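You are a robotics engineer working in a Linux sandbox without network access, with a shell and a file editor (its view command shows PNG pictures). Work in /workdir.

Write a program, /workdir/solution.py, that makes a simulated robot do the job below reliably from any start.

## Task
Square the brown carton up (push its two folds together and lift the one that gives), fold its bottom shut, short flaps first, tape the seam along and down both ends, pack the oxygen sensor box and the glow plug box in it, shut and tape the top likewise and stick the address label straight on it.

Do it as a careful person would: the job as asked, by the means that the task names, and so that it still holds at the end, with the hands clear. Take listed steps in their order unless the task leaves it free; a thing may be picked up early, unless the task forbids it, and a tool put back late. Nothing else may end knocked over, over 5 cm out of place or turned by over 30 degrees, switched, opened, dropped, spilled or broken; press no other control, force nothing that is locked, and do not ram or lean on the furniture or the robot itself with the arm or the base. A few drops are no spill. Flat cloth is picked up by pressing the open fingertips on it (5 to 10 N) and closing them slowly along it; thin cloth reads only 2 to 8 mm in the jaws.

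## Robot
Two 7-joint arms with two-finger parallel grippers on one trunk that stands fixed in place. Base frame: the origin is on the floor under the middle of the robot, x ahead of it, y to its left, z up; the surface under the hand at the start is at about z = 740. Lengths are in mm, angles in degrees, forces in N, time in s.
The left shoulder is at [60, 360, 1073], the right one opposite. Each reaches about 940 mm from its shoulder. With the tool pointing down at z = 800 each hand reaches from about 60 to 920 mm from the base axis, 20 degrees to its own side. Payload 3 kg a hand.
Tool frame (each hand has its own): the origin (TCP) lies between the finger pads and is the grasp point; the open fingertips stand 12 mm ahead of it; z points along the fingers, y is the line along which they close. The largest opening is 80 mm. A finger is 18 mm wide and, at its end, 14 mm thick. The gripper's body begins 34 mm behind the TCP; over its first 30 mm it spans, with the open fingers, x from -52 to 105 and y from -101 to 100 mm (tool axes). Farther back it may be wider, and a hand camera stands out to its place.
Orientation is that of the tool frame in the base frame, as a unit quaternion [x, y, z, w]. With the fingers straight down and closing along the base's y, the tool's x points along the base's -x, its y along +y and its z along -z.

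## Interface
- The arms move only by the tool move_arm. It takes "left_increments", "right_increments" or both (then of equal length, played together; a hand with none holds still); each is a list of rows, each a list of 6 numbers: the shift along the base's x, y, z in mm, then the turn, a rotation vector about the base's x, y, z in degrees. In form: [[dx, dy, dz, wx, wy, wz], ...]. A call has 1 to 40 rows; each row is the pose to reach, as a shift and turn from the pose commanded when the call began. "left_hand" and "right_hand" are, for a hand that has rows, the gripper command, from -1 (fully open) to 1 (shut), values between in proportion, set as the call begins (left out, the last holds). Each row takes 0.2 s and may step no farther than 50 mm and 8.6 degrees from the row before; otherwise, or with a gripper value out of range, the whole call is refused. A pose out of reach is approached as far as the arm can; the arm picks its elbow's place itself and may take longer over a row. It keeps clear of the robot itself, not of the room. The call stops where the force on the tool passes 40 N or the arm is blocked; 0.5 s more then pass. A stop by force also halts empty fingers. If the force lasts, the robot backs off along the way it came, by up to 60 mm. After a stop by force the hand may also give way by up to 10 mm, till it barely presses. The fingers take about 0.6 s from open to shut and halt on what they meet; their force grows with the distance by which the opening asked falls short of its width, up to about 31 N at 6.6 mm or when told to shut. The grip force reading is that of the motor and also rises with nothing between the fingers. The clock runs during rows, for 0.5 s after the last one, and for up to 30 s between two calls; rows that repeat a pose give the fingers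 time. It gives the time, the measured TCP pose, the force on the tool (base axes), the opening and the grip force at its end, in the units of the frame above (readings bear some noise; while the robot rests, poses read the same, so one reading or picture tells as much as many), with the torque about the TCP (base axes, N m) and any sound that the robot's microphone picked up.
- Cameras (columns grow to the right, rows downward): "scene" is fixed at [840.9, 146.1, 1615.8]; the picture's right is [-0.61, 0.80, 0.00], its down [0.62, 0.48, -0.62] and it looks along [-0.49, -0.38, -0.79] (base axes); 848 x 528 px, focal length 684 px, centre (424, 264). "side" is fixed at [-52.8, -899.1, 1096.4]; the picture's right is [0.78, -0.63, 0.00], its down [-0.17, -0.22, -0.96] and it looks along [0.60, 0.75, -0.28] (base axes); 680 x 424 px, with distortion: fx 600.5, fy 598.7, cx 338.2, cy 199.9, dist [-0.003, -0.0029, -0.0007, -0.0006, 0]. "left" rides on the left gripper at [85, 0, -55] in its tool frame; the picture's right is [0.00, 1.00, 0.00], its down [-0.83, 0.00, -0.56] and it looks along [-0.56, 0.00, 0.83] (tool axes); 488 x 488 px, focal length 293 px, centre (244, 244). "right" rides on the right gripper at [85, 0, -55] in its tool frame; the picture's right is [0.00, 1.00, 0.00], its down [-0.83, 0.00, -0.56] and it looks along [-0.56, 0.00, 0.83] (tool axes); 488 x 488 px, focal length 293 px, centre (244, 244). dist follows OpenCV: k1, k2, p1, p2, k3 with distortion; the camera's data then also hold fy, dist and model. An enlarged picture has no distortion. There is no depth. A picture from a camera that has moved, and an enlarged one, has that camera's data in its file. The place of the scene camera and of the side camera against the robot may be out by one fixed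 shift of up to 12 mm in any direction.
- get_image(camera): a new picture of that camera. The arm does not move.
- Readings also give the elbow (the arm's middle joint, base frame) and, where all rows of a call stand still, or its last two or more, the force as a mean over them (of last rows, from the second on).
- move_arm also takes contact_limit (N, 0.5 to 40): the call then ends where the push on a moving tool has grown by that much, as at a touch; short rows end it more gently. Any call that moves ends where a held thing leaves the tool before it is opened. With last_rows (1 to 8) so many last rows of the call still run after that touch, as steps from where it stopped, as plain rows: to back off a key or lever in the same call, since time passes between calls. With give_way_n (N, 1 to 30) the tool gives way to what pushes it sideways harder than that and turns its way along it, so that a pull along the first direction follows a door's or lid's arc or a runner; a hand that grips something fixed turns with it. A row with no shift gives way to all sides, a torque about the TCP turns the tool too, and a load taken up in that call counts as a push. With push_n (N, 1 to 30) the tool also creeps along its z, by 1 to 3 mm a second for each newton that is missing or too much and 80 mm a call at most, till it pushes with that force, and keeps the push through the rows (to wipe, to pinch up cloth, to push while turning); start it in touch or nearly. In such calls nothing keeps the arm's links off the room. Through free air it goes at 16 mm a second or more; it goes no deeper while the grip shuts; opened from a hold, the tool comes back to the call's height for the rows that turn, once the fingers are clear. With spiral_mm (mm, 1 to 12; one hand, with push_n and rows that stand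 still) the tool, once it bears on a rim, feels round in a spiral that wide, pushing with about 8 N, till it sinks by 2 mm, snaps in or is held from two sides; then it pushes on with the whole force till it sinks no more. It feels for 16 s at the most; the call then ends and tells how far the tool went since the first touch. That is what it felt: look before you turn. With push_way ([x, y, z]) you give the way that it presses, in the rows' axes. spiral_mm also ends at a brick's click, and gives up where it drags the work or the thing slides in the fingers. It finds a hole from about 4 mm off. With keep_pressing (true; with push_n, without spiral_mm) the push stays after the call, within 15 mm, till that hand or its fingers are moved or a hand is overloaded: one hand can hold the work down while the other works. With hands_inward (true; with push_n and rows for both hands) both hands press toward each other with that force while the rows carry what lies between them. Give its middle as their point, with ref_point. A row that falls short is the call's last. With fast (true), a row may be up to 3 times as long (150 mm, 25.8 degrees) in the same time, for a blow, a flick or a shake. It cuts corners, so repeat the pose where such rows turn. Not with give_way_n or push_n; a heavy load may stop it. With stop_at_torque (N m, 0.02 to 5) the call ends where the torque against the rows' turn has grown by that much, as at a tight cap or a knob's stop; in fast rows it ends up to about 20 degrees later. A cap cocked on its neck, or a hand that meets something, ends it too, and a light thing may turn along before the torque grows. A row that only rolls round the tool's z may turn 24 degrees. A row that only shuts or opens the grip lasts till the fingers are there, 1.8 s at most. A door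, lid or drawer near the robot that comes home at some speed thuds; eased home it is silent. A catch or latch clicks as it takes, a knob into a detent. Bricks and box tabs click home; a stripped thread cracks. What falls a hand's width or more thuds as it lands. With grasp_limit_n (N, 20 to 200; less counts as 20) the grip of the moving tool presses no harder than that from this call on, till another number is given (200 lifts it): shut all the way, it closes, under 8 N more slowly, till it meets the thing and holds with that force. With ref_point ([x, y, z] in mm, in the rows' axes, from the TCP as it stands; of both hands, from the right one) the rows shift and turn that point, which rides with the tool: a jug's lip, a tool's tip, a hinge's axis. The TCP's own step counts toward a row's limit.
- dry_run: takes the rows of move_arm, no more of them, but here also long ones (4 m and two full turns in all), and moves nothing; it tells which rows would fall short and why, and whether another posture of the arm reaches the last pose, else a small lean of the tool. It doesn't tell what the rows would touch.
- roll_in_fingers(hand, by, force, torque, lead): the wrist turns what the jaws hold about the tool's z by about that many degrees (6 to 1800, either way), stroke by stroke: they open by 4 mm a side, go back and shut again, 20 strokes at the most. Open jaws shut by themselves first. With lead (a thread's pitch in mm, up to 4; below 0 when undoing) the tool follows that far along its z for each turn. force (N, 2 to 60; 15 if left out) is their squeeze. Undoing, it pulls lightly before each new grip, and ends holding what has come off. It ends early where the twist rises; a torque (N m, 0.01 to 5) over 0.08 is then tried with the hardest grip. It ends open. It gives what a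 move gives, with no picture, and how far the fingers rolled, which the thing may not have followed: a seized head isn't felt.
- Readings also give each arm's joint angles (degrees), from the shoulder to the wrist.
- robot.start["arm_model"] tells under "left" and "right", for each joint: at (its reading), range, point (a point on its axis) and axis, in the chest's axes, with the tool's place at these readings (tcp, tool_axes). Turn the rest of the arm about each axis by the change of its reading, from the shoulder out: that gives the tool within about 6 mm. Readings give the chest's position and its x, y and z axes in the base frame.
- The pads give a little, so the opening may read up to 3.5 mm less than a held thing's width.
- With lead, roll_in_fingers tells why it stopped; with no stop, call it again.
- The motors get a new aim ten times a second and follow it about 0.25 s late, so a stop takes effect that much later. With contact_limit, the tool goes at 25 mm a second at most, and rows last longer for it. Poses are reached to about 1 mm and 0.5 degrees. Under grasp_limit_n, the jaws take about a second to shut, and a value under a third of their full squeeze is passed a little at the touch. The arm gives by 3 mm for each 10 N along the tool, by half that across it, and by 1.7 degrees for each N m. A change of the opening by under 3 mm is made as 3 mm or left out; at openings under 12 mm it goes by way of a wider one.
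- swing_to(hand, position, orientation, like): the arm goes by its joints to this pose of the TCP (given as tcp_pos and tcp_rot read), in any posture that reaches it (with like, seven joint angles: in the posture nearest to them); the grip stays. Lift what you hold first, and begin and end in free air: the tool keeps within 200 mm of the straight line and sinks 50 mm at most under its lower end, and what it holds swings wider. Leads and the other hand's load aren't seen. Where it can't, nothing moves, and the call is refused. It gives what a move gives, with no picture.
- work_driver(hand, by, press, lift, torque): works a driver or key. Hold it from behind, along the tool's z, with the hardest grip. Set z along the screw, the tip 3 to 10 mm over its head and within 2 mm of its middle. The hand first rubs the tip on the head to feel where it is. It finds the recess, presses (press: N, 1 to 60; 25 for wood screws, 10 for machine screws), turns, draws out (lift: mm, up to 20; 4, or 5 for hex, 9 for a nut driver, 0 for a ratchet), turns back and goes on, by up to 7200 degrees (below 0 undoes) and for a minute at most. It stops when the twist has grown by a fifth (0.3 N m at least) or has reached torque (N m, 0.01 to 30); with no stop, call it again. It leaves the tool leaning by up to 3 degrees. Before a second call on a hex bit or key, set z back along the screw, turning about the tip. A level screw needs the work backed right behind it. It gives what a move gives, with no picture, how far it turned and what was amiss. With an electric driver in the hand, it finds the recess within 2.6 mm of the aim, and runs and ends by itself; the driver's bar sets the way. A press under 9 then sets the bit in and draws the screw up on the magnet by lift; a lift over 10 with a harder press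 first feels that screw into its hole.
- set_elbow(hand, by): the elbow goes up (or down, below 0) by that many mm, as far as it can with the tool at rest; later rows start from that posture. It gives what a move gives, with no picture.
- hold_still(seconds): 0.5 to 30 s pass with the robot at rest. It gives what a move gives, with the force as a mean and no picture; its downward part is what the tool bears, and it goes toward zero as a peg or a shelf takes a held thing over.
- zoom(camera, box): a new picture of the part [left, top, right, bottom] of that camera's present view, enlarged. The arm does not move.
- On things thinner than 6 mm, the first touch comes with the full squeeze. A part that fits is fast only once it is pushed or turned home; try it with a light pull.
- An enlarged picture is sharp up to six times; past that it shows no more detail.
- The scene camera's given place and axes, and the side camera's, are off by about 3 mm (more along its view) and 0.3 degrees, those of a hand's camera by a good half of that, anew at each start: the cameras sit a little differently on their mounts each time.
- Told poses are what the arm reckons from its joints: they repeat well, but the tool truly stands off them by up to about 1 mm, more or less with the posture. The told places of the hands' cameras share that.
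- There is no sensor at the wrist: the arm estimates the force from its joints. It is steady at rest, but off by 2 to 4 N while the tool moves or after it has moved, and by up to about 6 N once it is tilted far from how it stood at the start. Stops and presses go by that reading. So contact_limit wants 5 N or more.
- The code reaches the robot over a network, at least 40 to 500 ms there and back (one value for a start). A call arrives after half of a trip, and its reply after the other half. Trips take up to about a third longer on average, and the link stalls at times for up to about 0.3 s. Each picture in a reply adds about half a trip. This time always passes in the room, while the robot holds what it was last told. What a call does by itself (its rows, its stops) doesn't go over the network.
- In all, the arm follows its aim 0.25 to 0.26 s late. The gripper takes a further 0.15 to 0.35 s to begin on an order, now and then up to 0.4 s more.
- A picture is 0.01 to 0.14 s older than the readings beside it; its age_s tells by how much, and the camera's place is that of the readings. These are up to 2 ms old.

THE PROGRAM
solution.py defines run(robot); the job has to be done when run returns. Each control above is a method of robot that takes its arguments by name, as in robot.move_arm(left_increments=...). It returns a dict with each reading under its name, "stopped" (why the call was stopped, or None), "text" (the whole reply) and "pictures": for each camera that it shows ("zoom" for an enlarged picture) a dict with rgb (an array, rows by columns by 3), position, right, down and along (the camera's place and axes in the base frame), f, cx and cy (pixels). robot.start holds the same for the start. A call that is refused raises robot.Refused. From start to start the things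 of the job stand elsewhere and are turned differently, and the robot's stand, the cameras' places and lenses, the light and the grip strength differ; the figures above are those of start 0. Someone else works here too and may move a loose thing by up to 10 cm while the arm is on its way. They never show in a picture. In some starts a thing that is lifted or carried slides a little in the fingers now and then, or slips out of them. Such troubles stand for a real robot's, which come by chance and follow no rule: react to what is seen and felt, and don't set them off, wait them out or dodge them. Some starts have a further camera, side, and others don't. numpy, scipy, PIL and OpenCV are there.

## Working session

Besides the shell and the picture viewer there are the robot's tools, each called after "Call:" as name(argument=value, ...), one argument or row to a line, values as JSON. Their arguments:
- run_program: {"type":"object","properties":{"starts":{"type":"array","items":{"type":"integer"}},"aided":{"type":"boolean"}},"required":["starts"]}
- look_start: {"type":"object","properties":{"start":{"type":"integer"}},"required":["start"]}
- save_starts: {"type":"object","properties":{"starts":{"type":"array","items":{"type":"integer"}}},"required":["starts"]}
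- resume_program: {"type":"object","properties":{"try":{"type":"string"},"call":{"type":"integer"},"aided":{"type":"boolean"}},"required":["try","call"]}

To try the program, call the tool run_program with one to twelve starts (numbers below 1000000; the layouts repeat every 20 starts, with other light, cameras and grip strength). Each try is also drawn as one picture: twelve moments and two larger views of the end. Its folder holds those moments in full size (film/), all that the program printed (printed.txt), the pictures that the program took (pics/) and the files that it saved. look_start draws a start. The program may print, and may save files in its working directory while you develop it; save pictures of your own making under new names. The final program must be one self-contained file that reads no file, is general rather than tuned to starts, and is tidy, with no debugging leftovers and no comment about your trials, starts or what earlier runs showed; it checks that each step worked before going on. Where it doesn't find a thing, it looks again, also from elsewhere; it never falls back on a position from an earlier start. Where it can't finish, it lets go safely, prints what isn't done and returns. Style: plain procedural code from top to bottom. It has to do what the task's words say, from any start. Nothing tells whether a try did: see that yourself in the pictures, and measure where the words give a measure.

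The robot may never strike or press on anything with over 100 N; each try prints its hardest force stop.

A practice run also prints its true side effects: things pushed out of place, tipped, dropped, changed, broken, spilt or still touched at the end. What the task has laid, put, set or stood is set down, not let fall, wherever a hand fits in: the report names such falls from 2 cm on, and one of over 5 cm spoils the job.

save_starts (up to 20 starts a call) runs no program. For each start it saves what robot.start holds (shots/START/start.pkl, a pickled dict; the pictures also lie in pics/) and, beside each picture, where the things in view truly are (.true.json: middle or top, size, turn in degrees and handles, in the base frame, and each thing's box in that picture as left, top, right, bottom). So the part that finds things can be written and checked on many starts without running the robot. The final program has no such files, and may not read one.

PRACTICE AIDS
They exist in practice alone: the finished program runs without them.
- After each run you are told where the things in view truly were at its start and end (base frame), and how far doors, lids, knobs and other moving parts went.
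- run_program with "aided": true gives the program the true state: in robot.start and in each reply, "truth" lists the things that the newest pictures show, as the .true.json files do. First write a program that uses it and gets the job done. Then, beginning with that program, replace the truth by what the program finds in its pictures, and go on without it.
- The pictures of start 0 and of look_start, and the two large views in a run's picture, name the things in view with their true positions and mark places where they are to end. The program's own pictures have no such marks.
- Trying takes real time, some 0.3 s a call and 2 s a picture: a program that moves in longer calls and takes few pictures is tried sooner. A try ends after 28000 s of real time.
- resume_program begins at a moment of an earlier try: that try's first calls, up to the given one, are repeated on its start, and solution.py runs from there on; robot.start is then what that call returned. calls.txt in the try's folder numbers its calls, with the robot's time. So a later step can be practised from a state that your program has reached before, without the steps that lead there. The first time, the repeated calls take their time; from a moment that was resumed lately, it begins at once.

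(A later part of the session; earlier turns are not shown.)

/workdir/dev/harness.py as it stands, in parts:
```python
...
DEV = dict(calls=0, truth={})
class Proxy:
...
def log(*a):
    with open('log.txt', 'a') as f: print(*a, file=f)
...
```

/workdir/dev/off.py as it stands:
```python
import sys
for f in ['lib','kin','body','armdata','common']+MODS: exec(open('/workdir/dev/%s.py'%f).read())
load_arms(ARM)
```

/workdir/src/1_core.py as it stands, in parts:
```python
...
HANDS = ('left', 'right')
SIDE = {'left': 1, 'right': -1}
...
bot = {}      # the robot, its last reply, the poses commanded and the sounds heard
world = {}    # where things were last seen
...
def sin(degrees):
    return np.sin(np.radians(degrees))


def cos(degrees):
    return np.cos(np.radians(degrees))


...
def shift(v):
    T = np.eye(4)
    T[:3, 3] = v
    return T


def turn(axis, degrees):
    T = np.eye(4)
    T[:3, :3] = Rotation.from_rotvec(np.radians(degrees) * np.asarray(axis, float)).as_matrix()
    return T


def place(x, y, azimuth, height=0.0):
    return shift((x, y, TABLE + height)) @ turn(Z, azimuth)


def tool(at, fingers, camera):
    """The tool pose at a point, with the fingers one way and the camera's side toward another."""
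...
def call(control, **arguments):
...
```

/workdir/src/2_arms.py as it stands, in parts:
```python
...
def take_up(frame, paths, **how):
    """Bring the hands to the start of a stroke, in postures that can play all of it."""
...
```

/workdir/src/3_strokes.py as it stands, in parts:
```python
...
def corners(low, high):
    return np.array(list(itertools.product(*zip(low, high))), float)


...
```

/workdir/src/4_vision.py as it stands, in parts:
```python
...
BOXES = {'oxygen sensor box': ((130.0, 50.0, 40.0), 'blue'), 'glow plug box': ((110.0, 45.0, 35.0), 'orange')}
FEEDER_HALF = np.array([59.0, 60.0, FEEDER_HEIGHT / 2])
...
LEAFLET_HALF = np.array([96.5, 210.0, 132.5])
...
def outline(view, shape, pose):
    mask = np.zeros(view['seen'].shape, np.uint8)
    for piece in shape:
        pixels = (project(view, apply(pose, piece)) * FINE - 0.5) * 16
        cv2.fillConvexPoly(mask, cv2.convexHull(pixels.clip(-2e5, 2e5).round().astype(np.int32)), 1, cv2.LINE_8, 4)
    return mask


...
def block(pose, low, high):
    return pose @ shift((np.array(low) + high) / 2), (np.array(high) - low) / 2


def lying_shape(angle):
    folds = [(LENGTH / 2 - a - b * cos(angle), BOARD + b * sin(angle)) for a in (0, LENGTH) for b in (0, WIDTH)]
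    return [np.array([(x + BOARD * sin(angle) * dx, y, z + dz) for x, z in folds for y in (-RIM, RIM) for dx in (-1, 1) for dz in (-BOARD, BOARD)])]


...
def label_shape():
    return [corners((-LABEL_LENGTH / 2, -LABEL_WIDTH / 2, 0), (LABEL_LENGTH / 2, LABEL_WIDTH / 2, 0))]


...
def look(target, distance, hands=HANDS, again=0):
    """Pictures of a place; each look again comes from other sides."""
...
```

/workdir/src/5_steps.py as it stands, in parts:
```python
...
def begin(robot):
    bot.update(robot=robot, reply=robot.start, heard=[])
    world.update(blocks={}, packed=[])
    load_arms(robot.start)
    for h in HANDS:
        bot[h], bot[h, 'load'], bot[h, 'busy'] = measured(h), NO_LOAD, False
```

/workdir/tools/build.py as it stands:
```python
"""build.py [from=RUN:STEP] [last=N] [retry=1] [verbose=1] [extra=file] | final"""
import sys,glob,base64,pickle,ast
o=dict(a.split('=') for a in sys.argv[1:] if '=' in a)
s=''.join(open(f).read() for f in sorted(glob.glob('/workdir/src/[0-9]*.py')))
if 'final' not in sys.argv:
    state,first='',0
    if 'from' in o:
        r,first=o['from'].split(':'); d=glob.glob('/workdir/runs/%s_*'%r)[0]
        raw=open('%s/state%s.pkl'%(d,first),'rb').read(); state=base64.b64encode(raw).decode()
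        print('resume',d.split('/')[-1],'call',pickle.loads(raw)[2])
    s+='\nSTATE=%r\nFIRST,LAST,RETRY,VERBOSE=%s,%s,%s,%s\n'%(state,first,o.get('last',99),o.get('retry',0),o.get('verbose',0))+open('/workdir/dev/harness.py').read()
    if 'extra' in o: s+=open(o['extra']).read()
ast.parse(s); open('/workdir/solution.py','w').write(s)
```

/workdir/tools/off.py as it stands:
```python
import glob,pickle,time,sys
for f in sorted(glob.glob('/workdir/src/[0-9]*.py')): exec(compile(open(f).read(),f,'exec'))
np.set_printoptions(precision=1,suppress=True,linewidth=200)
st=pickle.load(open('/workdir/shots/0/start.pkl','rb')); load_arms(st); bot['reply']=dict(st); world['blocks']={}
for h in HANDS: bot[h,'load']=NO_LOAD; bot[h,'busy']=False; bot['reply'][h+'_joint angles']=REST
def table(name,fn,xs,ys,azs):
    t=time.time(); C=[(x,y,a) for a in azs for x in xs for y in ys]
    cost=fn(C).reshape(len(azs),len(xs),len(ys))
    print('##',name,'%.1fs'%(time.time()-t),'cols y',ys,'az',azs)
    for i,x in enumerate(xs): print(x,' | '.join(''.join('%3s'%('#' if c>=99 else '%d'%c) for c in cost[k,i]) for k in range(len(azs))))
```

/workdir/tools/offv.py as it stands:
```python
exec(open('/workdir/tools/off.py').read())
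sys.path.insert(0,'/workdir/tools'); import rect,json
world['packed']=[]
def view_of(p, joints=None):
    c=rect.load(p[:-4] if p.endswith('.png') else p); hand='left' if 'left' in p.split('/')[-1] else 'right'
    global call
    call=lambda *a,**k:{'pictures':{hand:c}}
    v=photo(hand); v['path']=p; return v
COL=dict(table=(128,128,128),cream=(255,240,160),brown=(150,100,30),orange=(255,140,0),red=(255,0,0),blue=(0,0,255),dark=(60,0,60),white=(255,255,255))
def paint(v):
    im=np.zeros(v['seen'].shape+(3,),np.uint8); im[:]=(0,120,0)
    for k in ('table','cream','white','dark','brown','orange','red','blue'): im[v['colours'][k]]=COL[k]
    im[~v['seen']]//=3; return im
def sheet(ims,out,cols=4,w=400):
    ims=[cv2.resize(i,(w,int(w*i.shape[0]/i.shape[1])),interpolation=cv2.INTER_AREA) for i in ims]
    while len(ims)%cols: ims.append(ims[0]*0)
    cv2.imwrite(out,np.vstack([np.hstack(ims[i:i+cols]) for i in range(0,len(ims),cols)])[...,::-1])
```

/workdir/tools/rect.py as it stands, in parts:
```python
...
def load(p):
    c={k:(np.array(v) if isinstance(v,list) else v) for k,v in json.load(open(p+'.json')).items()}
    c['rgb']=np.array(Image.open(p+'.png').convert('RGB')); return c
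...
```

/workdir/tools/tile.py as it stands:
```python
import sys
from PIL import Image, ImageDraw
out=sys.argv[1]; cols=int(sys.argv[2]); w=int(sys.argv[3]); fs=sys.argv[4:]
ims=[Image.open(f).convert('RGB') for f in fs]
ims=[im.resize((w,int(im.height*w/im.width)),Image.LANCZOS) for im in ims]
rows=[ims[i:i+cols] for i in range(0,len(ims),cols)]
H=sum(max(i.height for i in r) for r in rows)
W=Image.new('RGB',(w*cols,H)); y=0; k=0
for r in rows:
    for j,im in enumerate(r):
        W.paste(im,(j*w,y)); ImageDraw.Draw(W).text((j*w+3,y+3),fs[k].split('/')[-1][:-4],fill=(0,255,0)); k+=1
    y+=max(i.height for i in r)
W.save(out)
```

View /workdir/out/t.png

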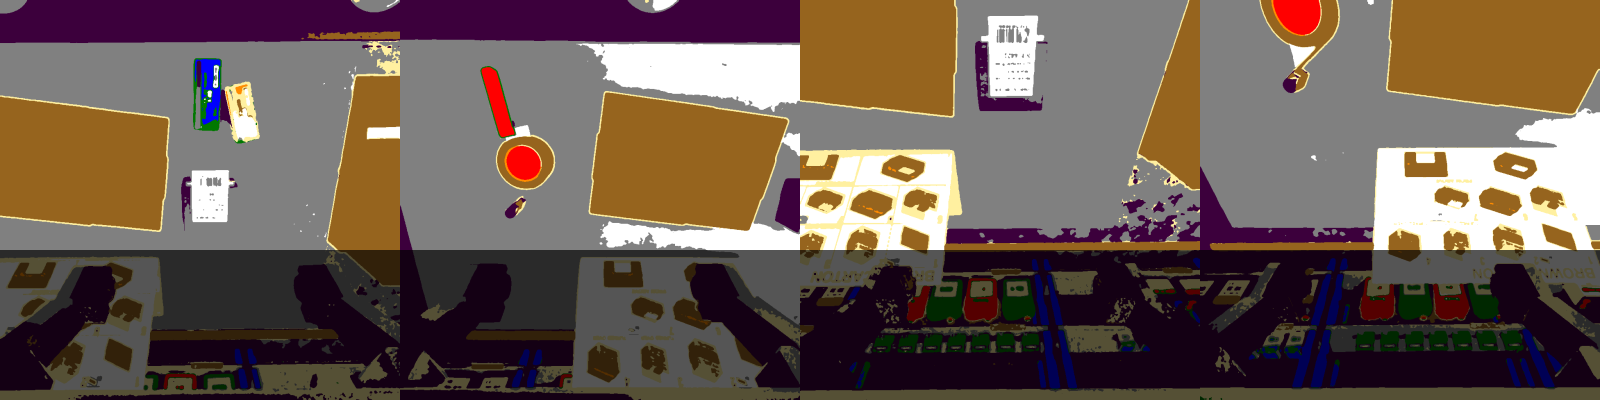

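```bash
cd /workdir; ls shots/5/pics shots; python3 - <<'EOF'
import json
t=json.load(open('/workdir/shots/5/pics/000_scene.true.json'))
t=t if isinstance(t,list) else t.get('things',t)
for x in t:
    if not x['name'].startswith('brown carton '): print({k:v for k,v in x.items() if k not in('box',)})
EOF
python3 tools/tile.py out/t.png 8 200 $(for i in $(seq 0 19); do echo shots/$i/pics/000_left.png shots/$i/pics/000_right.png; done)
```

```text
shots:
0
1
10
11
12
13
14
15
16
17
18
19
2
3
4
5
6
7
8
9

shots/5/pics:
000_left.json
000_left.png
000_left.true.json
000_right.json
000_right.png
000_right.true.json
000_scene.json
000_scene.png
000_scene.true.json
000_side.json
000_side.png
000_side.true.json
{'name': 'brown carton', 'centre': [447.0, -182.0, 742.0], 'size': [240.0, 101.0, 4.0], 'yaw': -97.0, 'tilt': 0, 'foot_top_z': [740.0, 743.0]}
{'name': 'oxygen sensor box', 'centre': [285.0, 34.0, 760.0], 'size': [130.0, 50.0, 40.0], 'yaw': 179.0, 'tilt': 0, 'foot_top_z': [740.0, 780.0]}
{'name': 'glow plug box', 'centre': [319.0, 108.0, 757.0], 'size': [110.0, 45.0, 35.0], 'yaw': -166.0, 'tilt': 0, 'foot_top_z': [740.0, 775.0]}
{'name': 'address label', 'centre': [485.0, 40.0, 815.0], 'size': [76.0, 114.0, 0.0], 'yaw': -90.0, 'tilt': 0, 'foot_top_z': [814.0, 816.0]}
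{'name': 'label feeder', 'centre': [511.0, 40.0, 777.0], 'size': [120.0, 118.0, 75.0], 'yaw': -90.0, 'tilt': 0, 'foot_top_z': [740.0, 815.0]}
{'name': 'leaflet', 'centre': [769.0, -300.0, 873.0], 'size': [420.0, 193.0, 265.0], 'yaw': -90.0, 'tilt': 0, 'foot_top_z': [740.0, 1005.0]}
```

View /workdir/out/t.png

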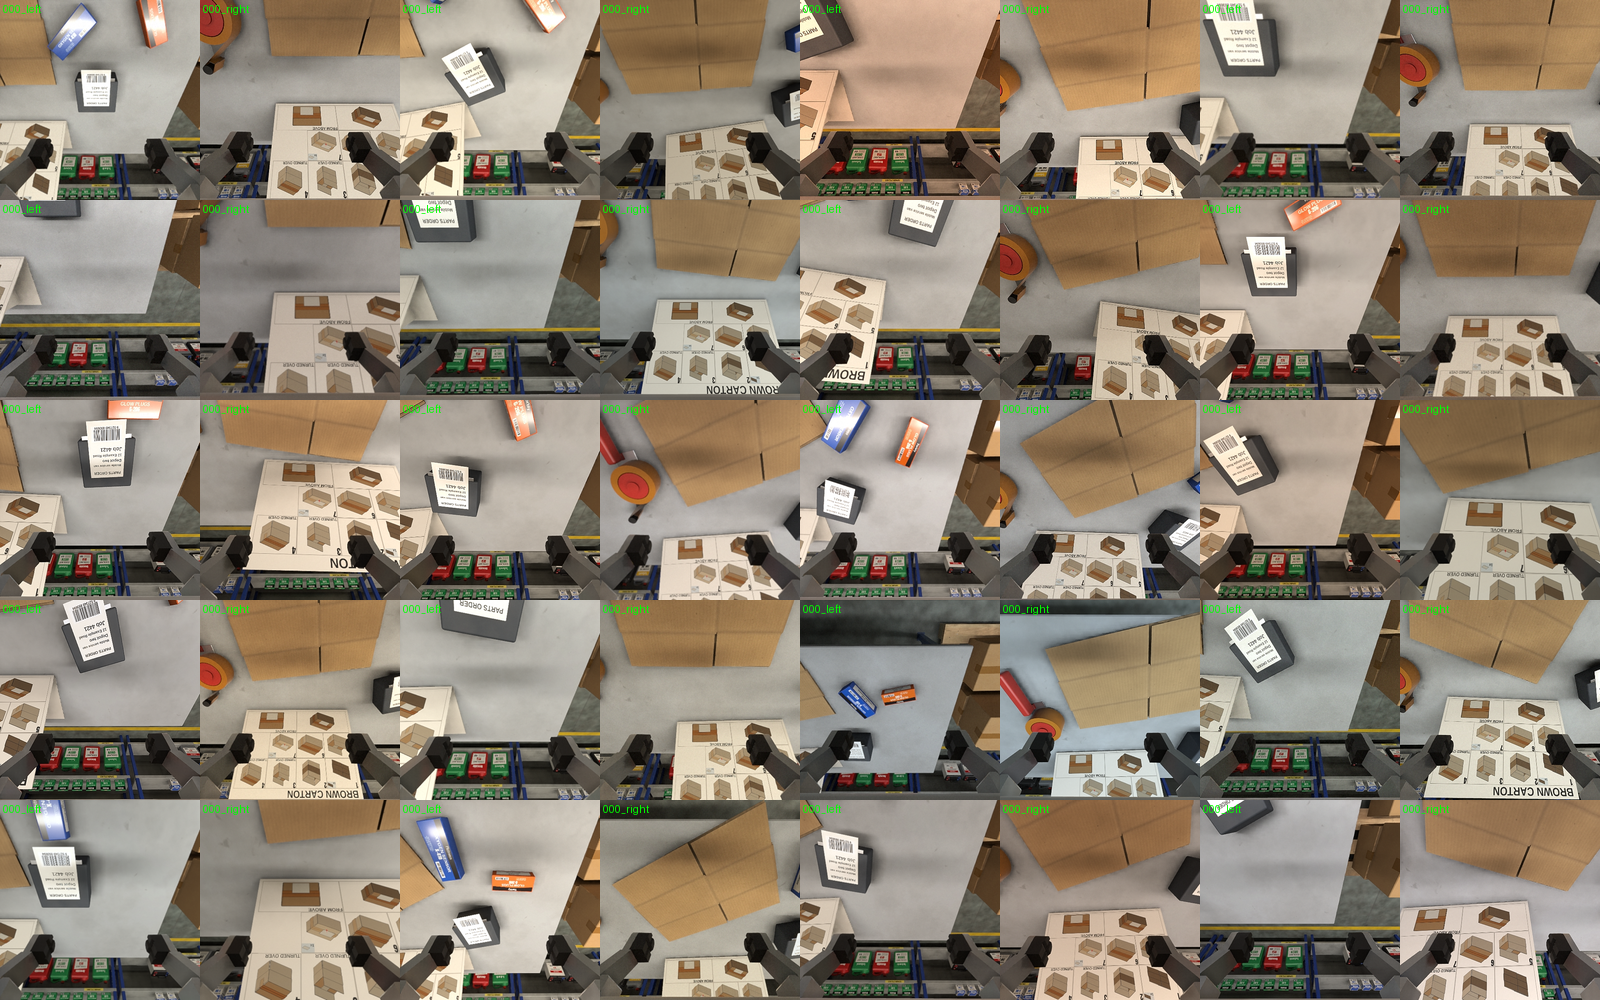

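```bash
cd /workdir; cat > dev/x_collect.py <<'EOF'

def run(robot):
    begin(Proxy(robot)); out=[]
    def snap(tag,hands=HANDS):
        for h in hands:
            v=dict(call('get_image',camera=h)['pictures'][h]); out.append((tag,h,v,{k:bot['reply'][k] for k in bot['reply'] if 'joint' in k}))
    for x, back in ((400, 16), (540, 8)):
        fingers = -Z * cos(back) - X * sin(back)
        take_up(np.eye(4), {h: [tool((x, -220 + 240 * SIDE[h], 1220), fingers, -X)] for h in HANDS})
        snap('survey')
    t=DEV['truth']
    c=np.array(t['leaflet']['centre']); pose=place(c[0],c[1],t['leaflet']['yaw']+90); x,y,z=LEAFLET_HALF
    world['blocks']['leaflet'] = [block(pose @ shift(Z * z) @ turn(Y, np.degrees(np.arctan2(x, z))), (0, -y, -np.hypot(x, z)), (40, y, np.hypot(x, z)))]
    global photo
    photo=lambda h: snap(tag,[h])
    for tag,n,hands,d in (('carton','brown carton',HANDS,400),('gun','red tape gun',['right'],350),('box','oxygen sensor box',['left'],330),('feeder','label feeder',['left'],300)):
        try: look(t[n]['centre'],d,hands)
        except Exception as e: log(tag,repr(e))
    pickle.dump((out,t),open('views.pkl','wb'))
EOF
python3 tools/build.py extra=dev/x_collect.py; python3 tools/layouts.py 2>/dev/null | head -30 | cut -c1-200
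```

```text
0 ('oxy', [353, -21], 133) ('glo', [326, 179], -155) ('lab', [511, 40], -90) ('red', [384, -636], 10) ('lea', [769, -300], -90) ('car', [370, -300], -90)
1 ('oxy', [401, 19], 117) ('glo', [454, 201], 45) ('lab', [613, 49], -65) ('car', [445, -310], -86)
2 ('oxy', [352, -4], 86) ('glo', [427, 153], -64) ('lab', [568, -49], -74) ('car', [383, -302], -80)
3 ('oxy', [421, 2], 171) ('glo', [388, 141], 60) ('lab', [611, 90], -90) ('red', [484, -586], 10)
4 ('oxy', [310, 40], -2) ('glo', [283, 150], -118) ('lab', [511, 90], -90) ('red', [384, -586], 10) ('lea', [769, -250], -90) ('car', [370, -250], -90)
5 ('oxy', [285, 34], 179) ('glo', [319, 108], -166) ('lab', [511, 40], -90) ('lea', [769, -300], -90) ('car', [436, -266], -97)
6 ('oxy', [438, 59], 5) ('glo', [372, 191], -42) ('lab', [527, 213], -104) ('red', [463, -541], 14) ('car', [419, -246], -76)
7 ('oxy', [257, 59], 92) ('glo', [378, 84], 116) ('lab', [511, -10], -90) ('car', [370, -350], -90)
8 ('oxy', [307, 109], -113) ('glo', [407, 259], 89) ('lab', [513, 202], -87) ('lea', [725, -158], -93) ('car', [463, -244], -98)
9 ('oxy', [407, 32], 18) ('glo', [496, 181], 22) ('lab', [676, 27], -98) ('red', [506, -531], 11)
10 ('oxy', [509, 26], -41) ('glo', [555, 184], -22) ('lab', [722, -32], -112)
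11 ('oxy', [412, 158], -156) ('glo', [393, 301], -35) ('lab', [613, 185], -69) ('lea', [860, -107], -93) ('car', [551, -160], -74)
12 ('oxy', [313, -8], -40) ('glo', [445, 140], -141) ('lab', [573, -26], -73)
13 ('oxy', [311, 43], -88) ('glo', [403, 194], 64) ('lab', [541, 161], -99) ('car', [375, -264], -91)
14 ('oxy', [654, 48], -149) ('glo', [631, 187], -78) ('red', [743, -581], 12) ('car', [636, -290], -78)
15 ('oxy', [447, 225], -96) ('glo', [320, 209], 68) ('lab', [607, 130], -62) ('lea', [779, -188], -93) ('car', [422, -206], -112)
16 ('oxy', [357, 129], -177) ('glo', [296, 239], 77) ('lab', [511, 140], -90) ('red', [384, -536], 10) ('lea', [769, -200], -90) ('car', [428, -186], -85)
17 ('oxy', [486, 51], 7) ('glo', [563, 215], -93) ('lab', [721, 110], -75) ('car', [560, -225], -64)
18 ('oxy', [374, 71], -9) ('glo', [391, 190], -175) ('lab', [596, 75], -101) ('lea', [830, -202], -87) ('car', [447, -216], -70)
19 ('oxy', [317, -47], 95) ('glo', [367, 128], -38) ('lab', [547, 11], -66) ('lea', [797, -480], -86)
```

Call:
run_program(
  starts=[2,14,17,9,10,27],
  aided=true,
)

```text
start 2: the program crashed; ended at 9 s after 10 calls; force stops 0; side effects: none; picture: runs/048_start2/film.png
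truly, at the start (base frame, mm): brown carton middle [369.0, -219.0, 742.0], turned -80.0 degrees; oxygen sensor box middle [352.0, -4.0, 760.0], turned 86.0 degrees; brown carton inside top [325.0, -227.0, 828.0], turned -80.0 degrees; glow plug box middle [427.0, 153.0, 757.0], turned -64.0 degrees; address label middle [543.0, -56.0, 815.0], turned -74.0 degrees; brown carton back wall middle [397.0, -387.0, 752.0], turned to 178.0 degrees (shut 90.0, open 0.0); brown carton right wall middle [403.0, -422.0, 745.0], turned to 2.0 degrees (shut 90.0, open 0.0); brown carton back bottom flap middle [304.0, -402.0, 752.0], turned to 0.0 degrees (shut 90.0, open 0.0); brown carton back top flap middle [489.0, -371.0, 752.0], turned to 0.0 degrees (shut 90.0, open 0.0); brown carton right bottom flap middle [314.0, -436.0, 745.0], turned to -0.0 degrees (shut 90.0, open 0.0); brown carton right top flap middle [491.0, -407.0, 745.0], turned to -0.0 degrees (shut 90.0, open 0.0); label feeder middle [568.0, -49.0, 777.0], turned -74.0 degrees; brown carton front bottom flap middle [276.0, -235.0, 742.0], turned to 0.0 degrees (shut 90.0, open 0.0); brown carton front top flap middle [461.0, -204.0, 742.0], turned to 0.0 degrees (shut 90.0, open 0.0); brown carton left wall middle [363.0, -185.0, 749.0], turned to 2.0 degrees (shut 90.0, open 0.0); brown carton left bottom flap middle [274.0, -199.0, 749.0], turned to 0.0 degrees (shut 90.0, open 0.0)
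truly, at the end (base frame, mm): brown carton middle [369.0, -219.0, 742.0], turned -80.0 degrees; oxygen sensor box middle [352.0, -4.0, 760.0], turned 86.0 degrees; brown carton inside top [325.0, -227.0, 828.0], turned -80.0 degrees; glow plug box middle [427.0, 153.0, 757.0], turned -64.0 degrees; address label middle [543.0, -56.0, 815.0], turned -74.0 degrees; label feeder middle [568.0, -49.0, 777.0], turned -74.0 degrees
truly, parts that move: brown carton back wall turns from 90 (shut) to 0 (open) degrees: 178 at the start, 178 to 178 on the way, 178 at the end; brown carton right wall turns from 90 (shut) to 0 (open) degrees: 2 at the start, 2 to 2 on the way, 2 at the end; brown carton back bottom flap turns from 90 (shut) to 0 (open) degrees: 0 at the start, 0 to 0 on the way, 0 at the end; brown carton back top flap turns from 90 (shut) to 0 (open) degrees: 0 at the start, 0 to 0 on the way, 0 at the end; brown carton right bottom flap turns from 90 (shut) to 0 (open) degrees: -0 at the start, -0 to -0 on the way, -0 at the end; brown carton right top flap turns from 90 (shut) to 0 (open) degrees: -0 at the start, -0 to -0 on the way, -0 at the end; brown carton front bottom flap turns from 90 (shut) to 0 (open) degrees: 0 at the start, 0 to 0 on the way, 0 at the end; brown carton front top flap turns from 90 (shut) to 0 (open) degrees: 0 at the start, 0 to 0 on the way, 0 at the end
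Traceback (most recent call last):
  File "solution.py", line 1150, in run
    c=np.array(t['leaflet']['centre']); pose=place(c[0],c[1],t['leaflet']['yaw']+90); x,y,z=LEAFLET_HALF
               ~^^^^^^^^^^^
KeyError: 'leaflet'

start 14: the program crashed; ended at 9 s after 10 calls; force stops 0; side effects: none; picture: runs/048_start14/film.png
truly, at the start (base frame, mm): brown carton middle [619.0, -207.0, 742.0], turned -78.0 degrees; oxygen sensor box middle [654.0, 48.0, 760.0], turned -149.0 degrees; brown carton inside top [576.0, -217.0, 828.0], turned -78.0 degrees; glow plug box middle [631.0, 187.0, 757.0], turned -78.0 degrees; address label middle [863.0, -1.0, 815.0], turned -91.0 degrees; brown carton back bottom flap middle [563.0, -393.0, 752.0], turned to 0.0 degrees (shut 90.0, open 0.0); brown carton right bottom flap middle [574.0, -427.0, 745.0], turned to -0.0 degrees (shut 90.0, open 0.0); brown carton back wall middle [655.0, -373.0, 752.0], turned to 178.0 degrees (shut 90.0, open 0.0); brown carton right wall middle [662.0, -408.0, 745.0], turned to 2.0 degrees (shut 90.0, open 0.0); brown carton back top flap middle [747.0, -354.0, 752.0], turned to 0.0 degrees (shut 90.0, open 0.0); brown carton front bottom flap middle [528.0, -227.0, 742.0], turned to 0.0 degrees (shut 90.0, open 0.0); brown carton right top flap middle [750.0, -389.0, 745.0], turned to -0.0 degrees (shut 90.0, open 0.0); brown carton left bottom flap middle [524.0, -192.0, 749.0], turned to 0.0 degrees (shut 90.0, open 0.0); brown carton left wall middle [612.0, -173.0, 749.0], turned to 2.0 degrees (shut 90.0, open 0.0); red tape gun middle [743.0, -581.0, 769.0], turned 12.0 degrees; brown carton front top flap middle [711.0, -188.0, 742.0], turned to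 0.0 degrees (shut 90.0, open 0.0)
truly, at the end (base frame, mm): brown carton middle [619.0, -207.0, 742.0], turned -78.0 degrees; oxygen sensor box middle [654.0, 48.0, 760.0], turned -149.0 degrees; brown carton inside top [576.0, -217.0, 828.0], turned -78.0 degrees; glow plug box middle [631.0, 187.0, 757.0], turned -78.0 degrees; address label middle [863.0, -1.0, 815.0], turned -91.0 degrees
truly, parts that move: brown carton back bottom flap turns from 90 (shut) to 0 (open) degrees: 0 at the start, 0 to 0 on the way, 0 at the end; brown carton right bottom flap turns from 90 (shut) to 0 (open) degrees: -0 at the start, -0 to -0 on the way, -0 at the end; brown carton back wall turns from 90 (shut) to 0 (open) degrees: 178 at the start, 178 to 178 on the way, 178 at the end; brown carton right wall turns from 90 (shut) to 0 (open) degrees: 2 at the start, 2 to 2 on the way, 2 at the end; brown carton back top flap turns from 90 (shut) to 0 (open) degrees: 0 at the start, 0 to 0 on the way, 0 at the end; brown carton front bottom flap turns from 90 (shut) to 0 (open) degrees: 0 at the start, 0 to 0 on the way, 0 at the end; brown carton right top flap turns from 90 (shut) to 0 (open) degrees: -0 at the start, -0 to -0 on the way, -0 at the end; brown carton left bottom flap turns from 90 (shut) to 0 (open) degrees: 0 at the start, 0 to 0 on the way, 0 at the end
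Traceback (most recent call last):
  File "solution.py", line 1150, in run
    c=np.array(t['leaflet']['centre']); pose=place(c[0],c[1],t['leaflet']['yaw']+90); x,y,z=LEAFLET_HALF
               ~^^^^^^^^^^^
KeyError: 'leaflet'

start 17: the program crashed; ended at 9 s after 10 calls; force stops 0; side effects: none; picture: runs/048_start17/film.png
truly, at the start (base frame, mm): brown carton middle [523.0, -149.0, 742.0], turned -64.0 degrees; oxygen sensor box middle [486.0, 51.0, 760.0], turned 7.0 degrees; brown carton inside top [483.0, -169.0, 828.0], turned -64.0 degrees; glow plug box middle [563.0, 215.0, 757.0], turned -93.0 degrees; address label middle [696.0, 103.0, 815.0], turned -75.0 degrees; brown carton front bottom flap middle [439.0, -191.0, 742.0], turned to 0.0 degrees (shut 90.0, open 0.0); brown carton left bottom flap middle [427.0, -157.0, 749.0], turned to 0.0 degrees (shut 90.0, open 0.0); brown carton back bottom flap middle [514.0, -343.0, 752.0], turned to 0.0 degrees (shut 90.0, open 0.0); brown carton left wall middle [508.0, -117.0, 749.0], turned to 2.0 degrees (shut 90.0, open 0.0); brown carton back wall middle [598.0, -301.0, 752.0], turned to 178.0 degrees (shut 90.0, open 0.0); brown carton right bottom flap middle [533.0, -373.0, 745.0], turned to -0.0 degrees (shut 90.0, open 0.0); brown carton right wall middle [614.0, -333.0, 745.0], turned to 2.0 degrees (shut 90.0, open 0.0); brown carton left top flap middle [588.0, -78.0, 749.0], turned to 0.0 degrees (shut 90.0, open 0.0); brown carton front top flap middle [607.0, -107.0, 742.0], turned to 0.0 degrees (shut 90.0, open 0.0); label feeder middle [721.0, 110.0, 777.0], turned -75.0 degrees; brown carton back top flap middle [682.0, -260.0, 752.0], turned to 0.0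 degrees (shut 90.0, open 0.0)
truly, at the end (base frame, mm): oxygen sensor box middle [486.0, 51.0, 760.0], turned 7.0 degrees; brown carton inside top [483.0, -169.0, 828.0], turned -64.0 degrees; glow plug box middle [563.0, 215.0, 757.0], turned -93.0 degrees; address label middle [696.0, 103.0, 815.0], turned -75.0 degrees
truly, parts that move: brown carton front bottom flap turns from 90 (shut) to 0 (open) degrees: 0 at the start, 0 to 0 on the way, 0 at the end; brown carton left bottom flap turns from 90 (shut) to 0 (open) degrees: 0 at the start, 0 to 0 on the way, 0 at the end; brown carton back bottom flap turns from 90 (shut) to 0 (open) degrees: 0 at the start, 0 to 0 on the way, 0 at the end; brown carton left wall turns from 90 (shut) to 0 (open) degrees: 2 at the start, 2 to 2 on the way, 2 at the end; brown carton back wall turns from 90 (shut) to 0 (open) degrees: 178 at the start, 178 to 178 on the way, 178 at the end; brown carton right bottom flap turns from 90 (shut) to 0 (open) degrees: -0 at the start, -0 to -0 on the way, -0 at the end; brown carton right wall turns from 90 (shut) to 0 (open) degrees: 2 at the start, 2 to 2 on the way, 2 at the end; brown carton left top flap turns from 90 (shut) to 0 (open) degrees: 0 at the start, 0 to 0 on the way, 0 at the end
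Traceback (most recent call last):
  File "solution.py", line 1150, in run
    c=np.array(t['leaflet']['centre']); pose=place(c[0],c[1],t['leaflet']['yaw']+90); x,y,z=LEAFLET_HALF
               ~^^^^^^^^^^^
KeyError: 'leaflet'

start 9: the program crashed; ended at 9 s after 10 calls; force stops 0; side effects: none; picture: runs/048_start9/film.png
truly, at the start (base frame, mm): oxygen sensor box middle [407.0, 32.0, 760.0], turned 18.0 degrees; brown carton inside top [361.0, -188.0, 828.0], turned -69.0 degrees; glow plug box middle [496.0, 181.0, 757.0], turned 22.0 degrees; address label middle [650.0, 31.0, 815.0], turned -98.0 degrees; brown carton back wall middle [465.0, -329.0, 752.0], turned to 178.0 degrees (shut 90.0, open 0.0); brown carton right wall middle [478.0, -362.0, 745.0], turned to 2.0 degrees (shut 90.0, open 0.0); brown carton back top flap middle [552.0, -295.0, 752.0], turned to 0.0 degrees (shut 90.0, open 0.0); label feeder middle [676.0, 27.0, 777.0], turned -98.0 degrees; brown carton right top flap middle [561.0, -329.0, 745.0], turned to -0.0 degrees (shut 90.0, open 0.0); brown carton back bottom flap middle [378.0, -364.0, 752.0], turned to 0.0 degrees (shut 90.0, open 0.0); brown carton right bottom flap middle [394.0, -395.0, 745.0], turned to -0.0 degrees (shut 90.0, open 0.0); red tape gun middle [506.0, -531.0, 769.0], turned 11.0 degrees; brown carton front top flap middle [490.0, -137.0, 742.0], turned to 0.0 degrees (shut 90.0, open 0.0); brown carton front bottom flap middle [315.0, -206.0, 742.0], turned to 0.0 degrees (shut 90.0, open 0.0); brown carton left wall middle [390.0, -139.0, 749.0], turned to 2.0 degrees (shut 90.0, open 0.0); brown carton left top flap middle [474.0, -106.0, 749.0], turned to 0.0 degrees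 (shut 90.0, open 0.0)
truly, at the end (base frame, mm): oxygen sensor box middle [407.0, 32.0, 760.0], turned 18.0 degrees; brown carton inside top [361.0, -188.0, 828.0], turned -69.0 degrees; glow plug box middle [496.0, 181.0, 757.0], turned 22.0 degrees; address label middle [650.0, 31.0, 815.0], turned -98.0 degrees
truly, parts that move: brown carton back wall turns from 90 (shut) to 0 (open) degrees: 178 at the start, 178 to 178 on the way, 178 at the end; brown carton right wall turns from 90 (shut) to 0 (open) degrees: 2 at the start, 2 to 2 on the way, 2 at the end; brown carton back top flap turns from 90 (shut) to 0 (open) degrees: 0 at the start, 0 to 0 on the way, 0 at the end; brown carton right top flap turns from 90 (shut) to 0 (open) degrees: -0 at the start, -0 to -0 on the way, -0 at the end; brown carton back bottom flap turns from 90 (shut) to 0 (open) degrees: 0 at the start, 0 to 0 on the way, 0 at the end; brown carton right bottom flap turns from 90 (shut) to 0 (open) degrees: -0 at the start, -0 to -0 on the way, -0 at the end; brown carton front top flap turns from 90 (shut) to 0 (open) degrees: 0 at the start, 0 to 0 on the way, 0 at the end; brown carton front bottom flap turns from 90 (shut) to 0 (open) degrees: 0 at the start, 0 to 0 on the way, 0 at the end
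Traceback (most recent call last):
  File "solution.py", line 1150, in run
    c=np.array(t['leaflet']['centre']); pose=place(c[0],c[1],t['leaflet']['yaw']+90); x,y,z=LEAFLET_HALF
               ~^^^^^^^^^^^
KeyError: 'leaflet'

start 10: the program crashed; ended at 11 s after 10 calls; force stops 0; side effects: none; picture: runs/048_start10/film.png
truly, at the start (base frame, mm): oxygen sensor box middle [509.0, 26.0, 760.0], turned -41.0 degrees; brown carton inside top [406.0, -203.0, 828.0], turned -67.0 degrees; glow plug box middle [555.0, 184.0, 757.0], turned -22.0 degrees; address label middle [698.0, -22.0, 815.0], turned -112.0 degrees; brown carton back wall middle [515.0, -342.0, 752.0], turned to 178.0 degrees (shut 90.0, open 0.0); brown carton back bottom flap middle [429.0, -379.0, 752.0], turned to 0.0 degrees (shut 90.0, open 0.0); brown carton right wall middle [529.0, -374.0, 745.0], turned to 2.0 degrees (shut 90.0, open 0.0); brown carton right bottom flap middle [446.0, -410.0, 745.0], turned to -0.0 degrees (shut 90.0, open 0.0); brown carton back top flap middle [601.0, -304.0, 752.0], turned to 0.0 degrees (shut 90.0, open 0.0); brown carton front bottom flap middle [361.0, -223.0, 742.0], turned to 0.0 degrees (shut 90.0, open 0.0); brown carton right top flap middle [611.0, -338.0, 745.0], turned to -0.0 degrees (shut 90.0, open 0.0); brown carton left wall middle [433.0, -154.0, 749.0], turned to 2.0 degrees (shut 90.0, open 0.0); brown carton left bottom flap middle [351.0, -189.0, 749.0], turned to 0.0 degrees (shut 90.0, open 0.0); brown carton front top flap middle [534.0, -148.0, 742.0], turned to 0.0 degrees (shut 90.0, open 0.0); brown carton left top flap middle [516.0, -118.0, 749.0], turned to 0.0 degrees (shut 90.0,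 open 0.0); label feeder middle [722.0, -32.0, 777.0], turned -112.0 degrees
truly, at the end (base frame, mm): brown carton middle [447.0, -186.0, 742.0], turned -67.0 degrees; oxygen sensor box middle [509.0, 26.0, 760.0], turned -41.0 degrees; brown carton inside top [406.0, -203.0, 828.0], turned -67.0 degrees; glow plug box middle [555.0, 184.0, 757.0], turned -22.0 degrees; address label middle [698.0, -22.0, 815.0], turned -112.0 degrees
truly, parts that move: brown carton back wall turns from 90 (shut) to 0 (open) degrees: 178 at the start, 178 to 178 on the way, 178 at the end; brown carton back bottom flap turns from 90 (shut) to 0 (open) degrees: 0 at the start, 0 to 0 on the way, 0 at the end; brown carton right wall turns from 90 (shut) to 0 (open) degrees: 2 at the start, 2 to 2 on the way, 2 at the end; brown carton right bottom flap turns from 90 (shut) to 0 (open) degrees: -0 at the start, -0 to -0 on the way, -0 at the end; brown carton back top flap turns from 90 (shut) to 0 (open) degrees: 0 at the start, 0 to 0 on the way, 0 at the end; brown carton front bottom flap turns from 90 (shut) to 0 (open) degrees: 0 at the start, 0 to 0 on the way, 0 at the end; brown carton right top flap turns from 90 (shut) to 0 (open) degrees: -0 at the start, -0 to -0 on the way, -0 at the end; brown carton left wall turns from 90 (shut) to 0 (open) degrees: 2 at the start, 2 to 2 on the way, 2 at the end
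Traceback (most recent call last):
  File "solution.py", line 1150, in run
    c=np.array(t['leaflet']['centre']); pose=place(c[0],c[1],t['leaflet']['yaw']+90); x,y,z=LEAFLET_HALF
               ~^^^^^^^^^^^
KeyError: 'leaflet'

start 27: the program crashed; ended at 9 s after 10 calls; force stops 0; side effects: none; picture: runs/048_start27/film.png
truly, at the start (base frame, mm): brown carton middle [370.0, -265.0, 742.0], turned -90.0 degrees; oxygen sensor box middle [257.0, 59.0, 760.0], turned 92.0 degrees; brown carton inside top [326.0, -265.0, 828.0], turned -90.0 degrees; glow plug box middle [378.0, 84.0, 757.0], turned 116.0 degrees; address label middle [485.0, -10.0, 815.0], turned -90.0 degrees; brown carton back top flap middle [464.0, -435.0, 752.0], turned to 0.0 degrees (shut 90.0, open 0.0); brown carton back wall middle [370.0, -435.0, 752.0], turned to 178.0 degrees (shut 90.0, open 0.0); brown carton right top flap middle [460.0, -470.0, 745.0], turned to -0.0 degrees (shut 90.0, open 0.0); brown carton right wall middle [370.0, -470.0, 745.0], turned to 2.0 degrees (shut 90.0, open 0.0); label feeder middle [511.0, -10.0, 777.0], turned -90.0 degrees; brown carton back bottom flap middle [276.0, -435.0, 752.0], turned to 0.0 degrees (shut 90.0, open 0.0); brown carton front top flap middle [464.0, -265.0, 742.0], turned to 0.0 degrees (shut 90.0, open 0.0); brown carton right bottom flap middle [280.0, -470.0, 745.0], turned to -0.0 degrees (shut 90.0, open 0.0); brown carton left top flap middle [460.0, -230.0, 749.0], turned to 0.0 degrees (shut 90.0, open 0.0); brown carton left wall middle [370.0, -230.0, 749.0], turned to 2.0 degrees (shut 90.0, open 0.0); brown carton front bottom flap middle [276.0, -265.0, 742.0], turned to 0.0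 degrees (shut 90.0, open 0.0)
truly, at the end (base frame, mm): brown carton middle [370.0, -265.0, 742.0], turned -90.0 degrees; oxygen sensor box middle [257.0, 59.0, 760.0], turned 92.0 degrees; brown carton inside top [326.0, -265.0, 828.0], turned -90.0 degrees; glow plug box middle [378.0, 84.0, 757.0], turned 116.0 degrees; address label middle [485.0, -10.0, 815.0], turned -90.0 degrees; label feeder middle [511.0, -10.0, 777.0], turned -90.0 degrees
truly, parts that move: brown carton back top flap turns from 90 (shut) to 0 (open) degrees: 0 at the start, 0 to 0 on the way, 0 at the end; brown carton back wall turns from 90 (shut) to 0 (open) degrees: 178 at the start, 178 to 178 on the way, 178 at the end; brown carton right top flap turns from 90 (shut) to 0 (open) degrees: -0 at the start, -0 to -0 on the way, -0 at the end; brown carton right wall turns from 90 (shut) to 0 (open) degrees: 2 at the start, 2 to 2 on the way, 2 at the end; brown carton back bottom flap turns from 90 (shut) to 0 (open) degrees: 0 at the start, 0 to 0 on the way, 0 at the end; brown carton front top flap turns from 90 (shut) to 0 (open) degrees: 0 at the start, 0 to 0 on the way, 0 at the end; brown carton right bottom flap turns from 90 (shut) to 0 (open) degrees: -0 at the start, -0 to -0 on the way, -0 at the end; brown carton left top flap turns from 90 (shut) to 0 (open) degrees: 0 at the start, 0 to 0 on the way, 0 at the end
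Traceback (most recent call last):
  File "solution.py", line 1150, in run
    c=np.array(t['leaflet']['centre']); pose=place(c[0],c[1],t['leaflet']['yaw']+90); x,y,z=LEAFLET_HALF
               ~^^^^^^^^^^^
KeyError: 'leaflet'
```

```bash
cd /workdir
ls runs/048_start2/pics | tr '\n' ' '; python3 tools/tile.py out/t.png 8 200 $(for i in 2 14 17 9 10 27; do ls runs/048_start$i/pics/0*.png | grep -v 000_; done)
```

```text
000_left.json 000_left.png 000_right.json 000_right.png 000_scene.json 000_scene.png 000_side.json 000_side.png 004_left.json 004_left.png 005_right.json 005_right.png 010_left.json 010_left.png 011_right.json 011_right.png 
```

View /workdir/out/t.png

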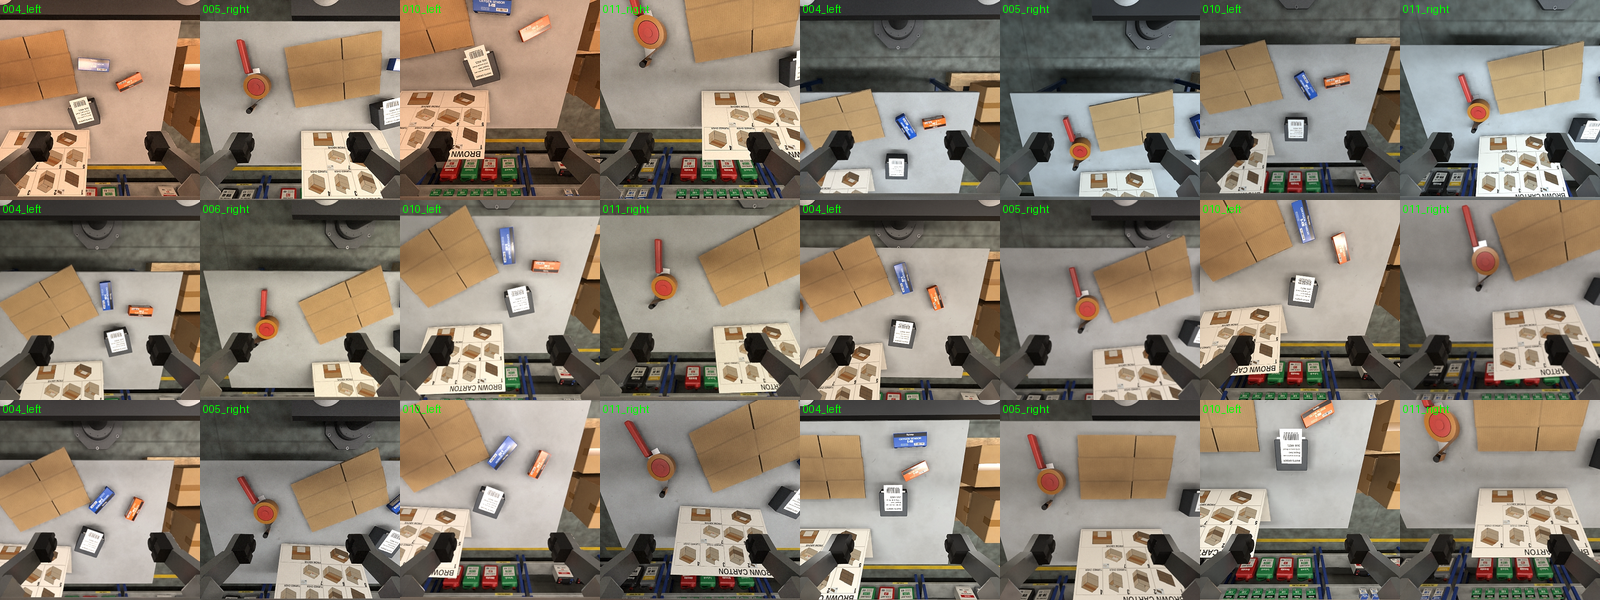

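```bash
cd /workdir; cat >> tools/offv.py <<'EOF'
def truth_of(n):
    t={}
    for f in glob.glob('/workdir/shots/%d/pics/*.true.json'%(n%20)):
        d=json.load(open(f)); d=d if isinstance(d,list) else d.get('things',d)
        for x in d: t[x['name']]=x
    return t
def survey_of(d,k=4):
    for h in HANDS: bot.pop((h,'cast'),None)
    world.clear(); world.update(blocks={},packed=[])
    return [f for f in sorted(glob.glob(d+'/pics/*.png')) if '/000_' not in f][:k]
SETS=sorted(glob.glob('/workdir/runs/04[78]_start*'))
EOF
cat > out/v2.py <<'EOF'
exec(open('/workdir/tools/offv.py').read())
def st(v,m,name):
    m=(m>0)&v['seen']
    if m.sum()<200: return
    print('   %-8s'%name,'hue',np.percentile(v['hue'][m],[5,25,50,75,95]).round(),'str',(100*np.percentile(v['strength'][m],[5,25,50,75,95])).round(),'light',(100*np.percentile(v['light'][m],[5,50,95])).round())
er=lambda m:cv2.erode(m,np.ones((7,7)))
out={}
import io,contextlib
for d in SETS:
    n=int(d.split('start')[-1]); t=truth_of(n); fs=survey_of(d)
    for f in fs:
        v=view_of(f)
        def S(name,m):
            s=io.StringIO()
            with contextlib.redirect_stdout(s): st(v,m,name)
            if s.getvalue(): out.setdefault(name,[]).append('%2d %s'%(n,f[-12:-4])+s.getvalue().rstrip())
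        P=lambda k:place(*t[k]['centre'][:2],t[k]['yaw'])
        if v['hand']=='left':
            for k in BOXES:
                s=np.array(BOXES[k][0]); S(k[:6],er(outline(v,[corners(s*(-.5,-.5,0),s*(.5,.5,1))],P(k))))
            if 'label feeder' in t:
                p=P('label feeder')@turn(Z,90); lab=outline(v,[label_shape()[0]+(-26,0,75)],p)
                S('feeder',er(outline(v,[corners(FEEDER_HALF*(-1,-1,0),FEEDER_HALF*(1,1,2))],p)*(1-lab)))
        elif 'brown carton' in t and '005' in f:
            S('carton',er(outline(v,lying_shape(2),P('brown carton')@turn(Z,180))))
for k in out: print('\n'.join(out[k]))
EOF
python3 out/v2.py | cut -c1-130
```

```text
 5 004_left   oxygen   hue [-137. -136. -135. -130.  -30.] str [ 2. 17. 33. 45. 67.] light [ 47. 116. 139.]
10 004_left   oxygen   hue [-139. -137. -136. -133. -113.] str [ 6. 26. 45. 58. 69.] light [ 44. 117. 138.]
10 010_left   oxygen   hue [-141. -136. -134. -132.  -35.] str [ 2. 15. 29. 38. 58.] light [ 42. 116. 132.]
14 004_left   oxygen   hue [-138. -137. -135. -130. -120.] str [12. 34. 59. 71. 77.] light [ 63. 183. 222.]
14 010_left   oxygen   hue [-138. -135. -134. -129. -110.] str [10. 32. 49. 63. 77.] light [ 40. 120. 145.]
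17 004_left   oxygen   hue [-138. -137. -135. -131.  -96.] str [ 3. 23. 38. 47. 68.] light [ 47. 132. 157.]
17 010_left   oxygen   hue [-138. -136. -135. -129.  -11.] str [ 2. 13. 29. 46. 56.] light [ 60. 111. 136.]
 2 004_left   oxygen   hue [-171. -125. -109.  -31.   22.] str [ 4.  5. 11. 17. 26.] light [ 64.  99. 111.]
 2 010_left   oxygen   hue [-135. -134. -132. -127.   18.] str [ 9. 21. 44. 53. 57.] light [42. 78. 98.]
27 004_left   oxygen   hue [-141. -137. -136. -133.  -12.] str [ 2. 16. 43. 56. 61.] light [ 40. 114. 127.]
 9 004_left   oxygen   hue [-138. -136. -135. -130.  -11.] str [ 2. 17. 32. 45. 61.] light [ 49. 107. 133.]
 9 010_left   oxygen   hue [-140. -137. -136. -131.    7.] str [ 2. 16. 36. 52. 68.] light [ 41. 111. 132.]
 5 004_left   glow p   hue [ 6. 14. 18. 23. 43.] str [ 1.  8. 21. 40. 62.] light [ 65. 145. 151.]
10 004_left   glow p   hue [10. 17. 23. 25. 30.] str [ 9. 32. 53. 69. 75.] light [ 44. 125. 135.]
10 010_left   glow p   hue [ 7. 17. 21. 25. 33.] str [ 7. 20. 32. 49. 68.] light [ 47. 117. 124.]
14 004_left   glow p   hue [-9. 14. 20. 22. 23.] str [ 7. 32. 58. 71. 79.] light [ 92. 222. 238.]
14 010_left   glow p   hue [-2. 11. 18. 20. 20.] str [16. 33. 52. 65. 71.] light [ 45. 132. 150.]
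17 004_left   glow p   hue [13. 19. 22. 23. 26.] str [12. 38. 55. 68. 73.] light [ 47. 135. 155.]
17 010_left   glow p   hue [11. 17. 20. 22. 29.] str [ 9. 27. 40. 49. 65.] light [ 55. 124. 129.]
 2 004_left   glow p   hue [15. 19. 20. 22. 27.] str [23. 40. 50. 58. 72.] light [ 41.  98. 105.]
 2 010_left   glow p   hue [15. 19. 23. 30. 41.] str [ 5. 12. 22. 38. 52.] light [ 78. 105. 107.]
27 004_left   glow p   hue [-124.   16.   20.   26.   43.] str [ 1.  5. 19. 45. 68.] light [ 70. 129. 136.]
27 010_left   glow p   hue [ 3. 19. 22. 24. 35.] str [ 4. 22. 42. 50. 63.] light [ 45. 125. 132.]
 9 004_left   glow p   hue [12. 19. 22. 24. 32.] str [11. 36. 56. 67. 78.] light [ 45. 125. 136.]
 9 010_left   glow p   hue [-161.   10.   19.   27.  122.] str [ 3.  6. 12. 33. 59.] light [ 63. 128. 145.]
 5 004_left   feeder   hue [-155. -148. -143. -139.   26.] str [1. 4. 6. 7. 8.] light [44. 56. 76.]
 5 010_left   feeder   hue [-156. -149. -145. -140. -118.] str [2. 5. 6. 6. 7.] light [45. 52. 67.]
10 010_left   feeder   hue [-148. -144. -141. -138.  -29.] str [1. 5. 7. 8. 9.] light [27. 54. 69.]
17 010_left   feeder   hue [-151. -147. -143. -138.   36.] str [1. 4. 5. 6. 7.] light [25. 59. 68.]
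 2 004_left   feeder   hue [ 6. 10. 13. 17. 24.] str [ 9. 11. 12. 15. 26.] light [19. 43. 49.]
 2 010_left   feeder   hue [ 5. 11. 14. 18. 23.] str [10. 12. 13. 15. 20.] light [29. 37. 53.]
27 004_left   feeder   hue [-147. -144. -142. -139.   -3.] str [2. 5. 7. 7. 8.] light [41. 57. 85.]
27 010_left   feeder   hue [-148. -144. -141. -139. -131.] str [2. 5. 6. 7. 8.] light [46. 53. 68.]
 9 004_left   feeder   hue [-146.   26.   38.   49.   87.] str [0. 1. 2. 4. 8.] light [19. 38. 70.]
 9 010_left   feeder   hue [-149. -145. -142. -138.   34.] str [1. 4. 6. 7. 8.] light [28. 55. 62.]
 5 05_right   carton   hue [31. 31. 31. 32. 33.] str [41. 43. 44. 45. 45.] light [ 83.  98. 114.]
14 05_right   carton   hue [30. 31. 31. 31. 32.] str [36. 40. 40. 41. 41.] light [167. 193. 201.]
 2 05_right   carton   hue [31. 32. 32. 33. 34.] str [41. 43. 44. 44. 46.] light [ 84.  97. 112.]
27 05_right   carton   hue [31. 32. 32. 33. 34.] str [41. 43. 44. 44. 45.] light [ 80.  92. 107.]
```

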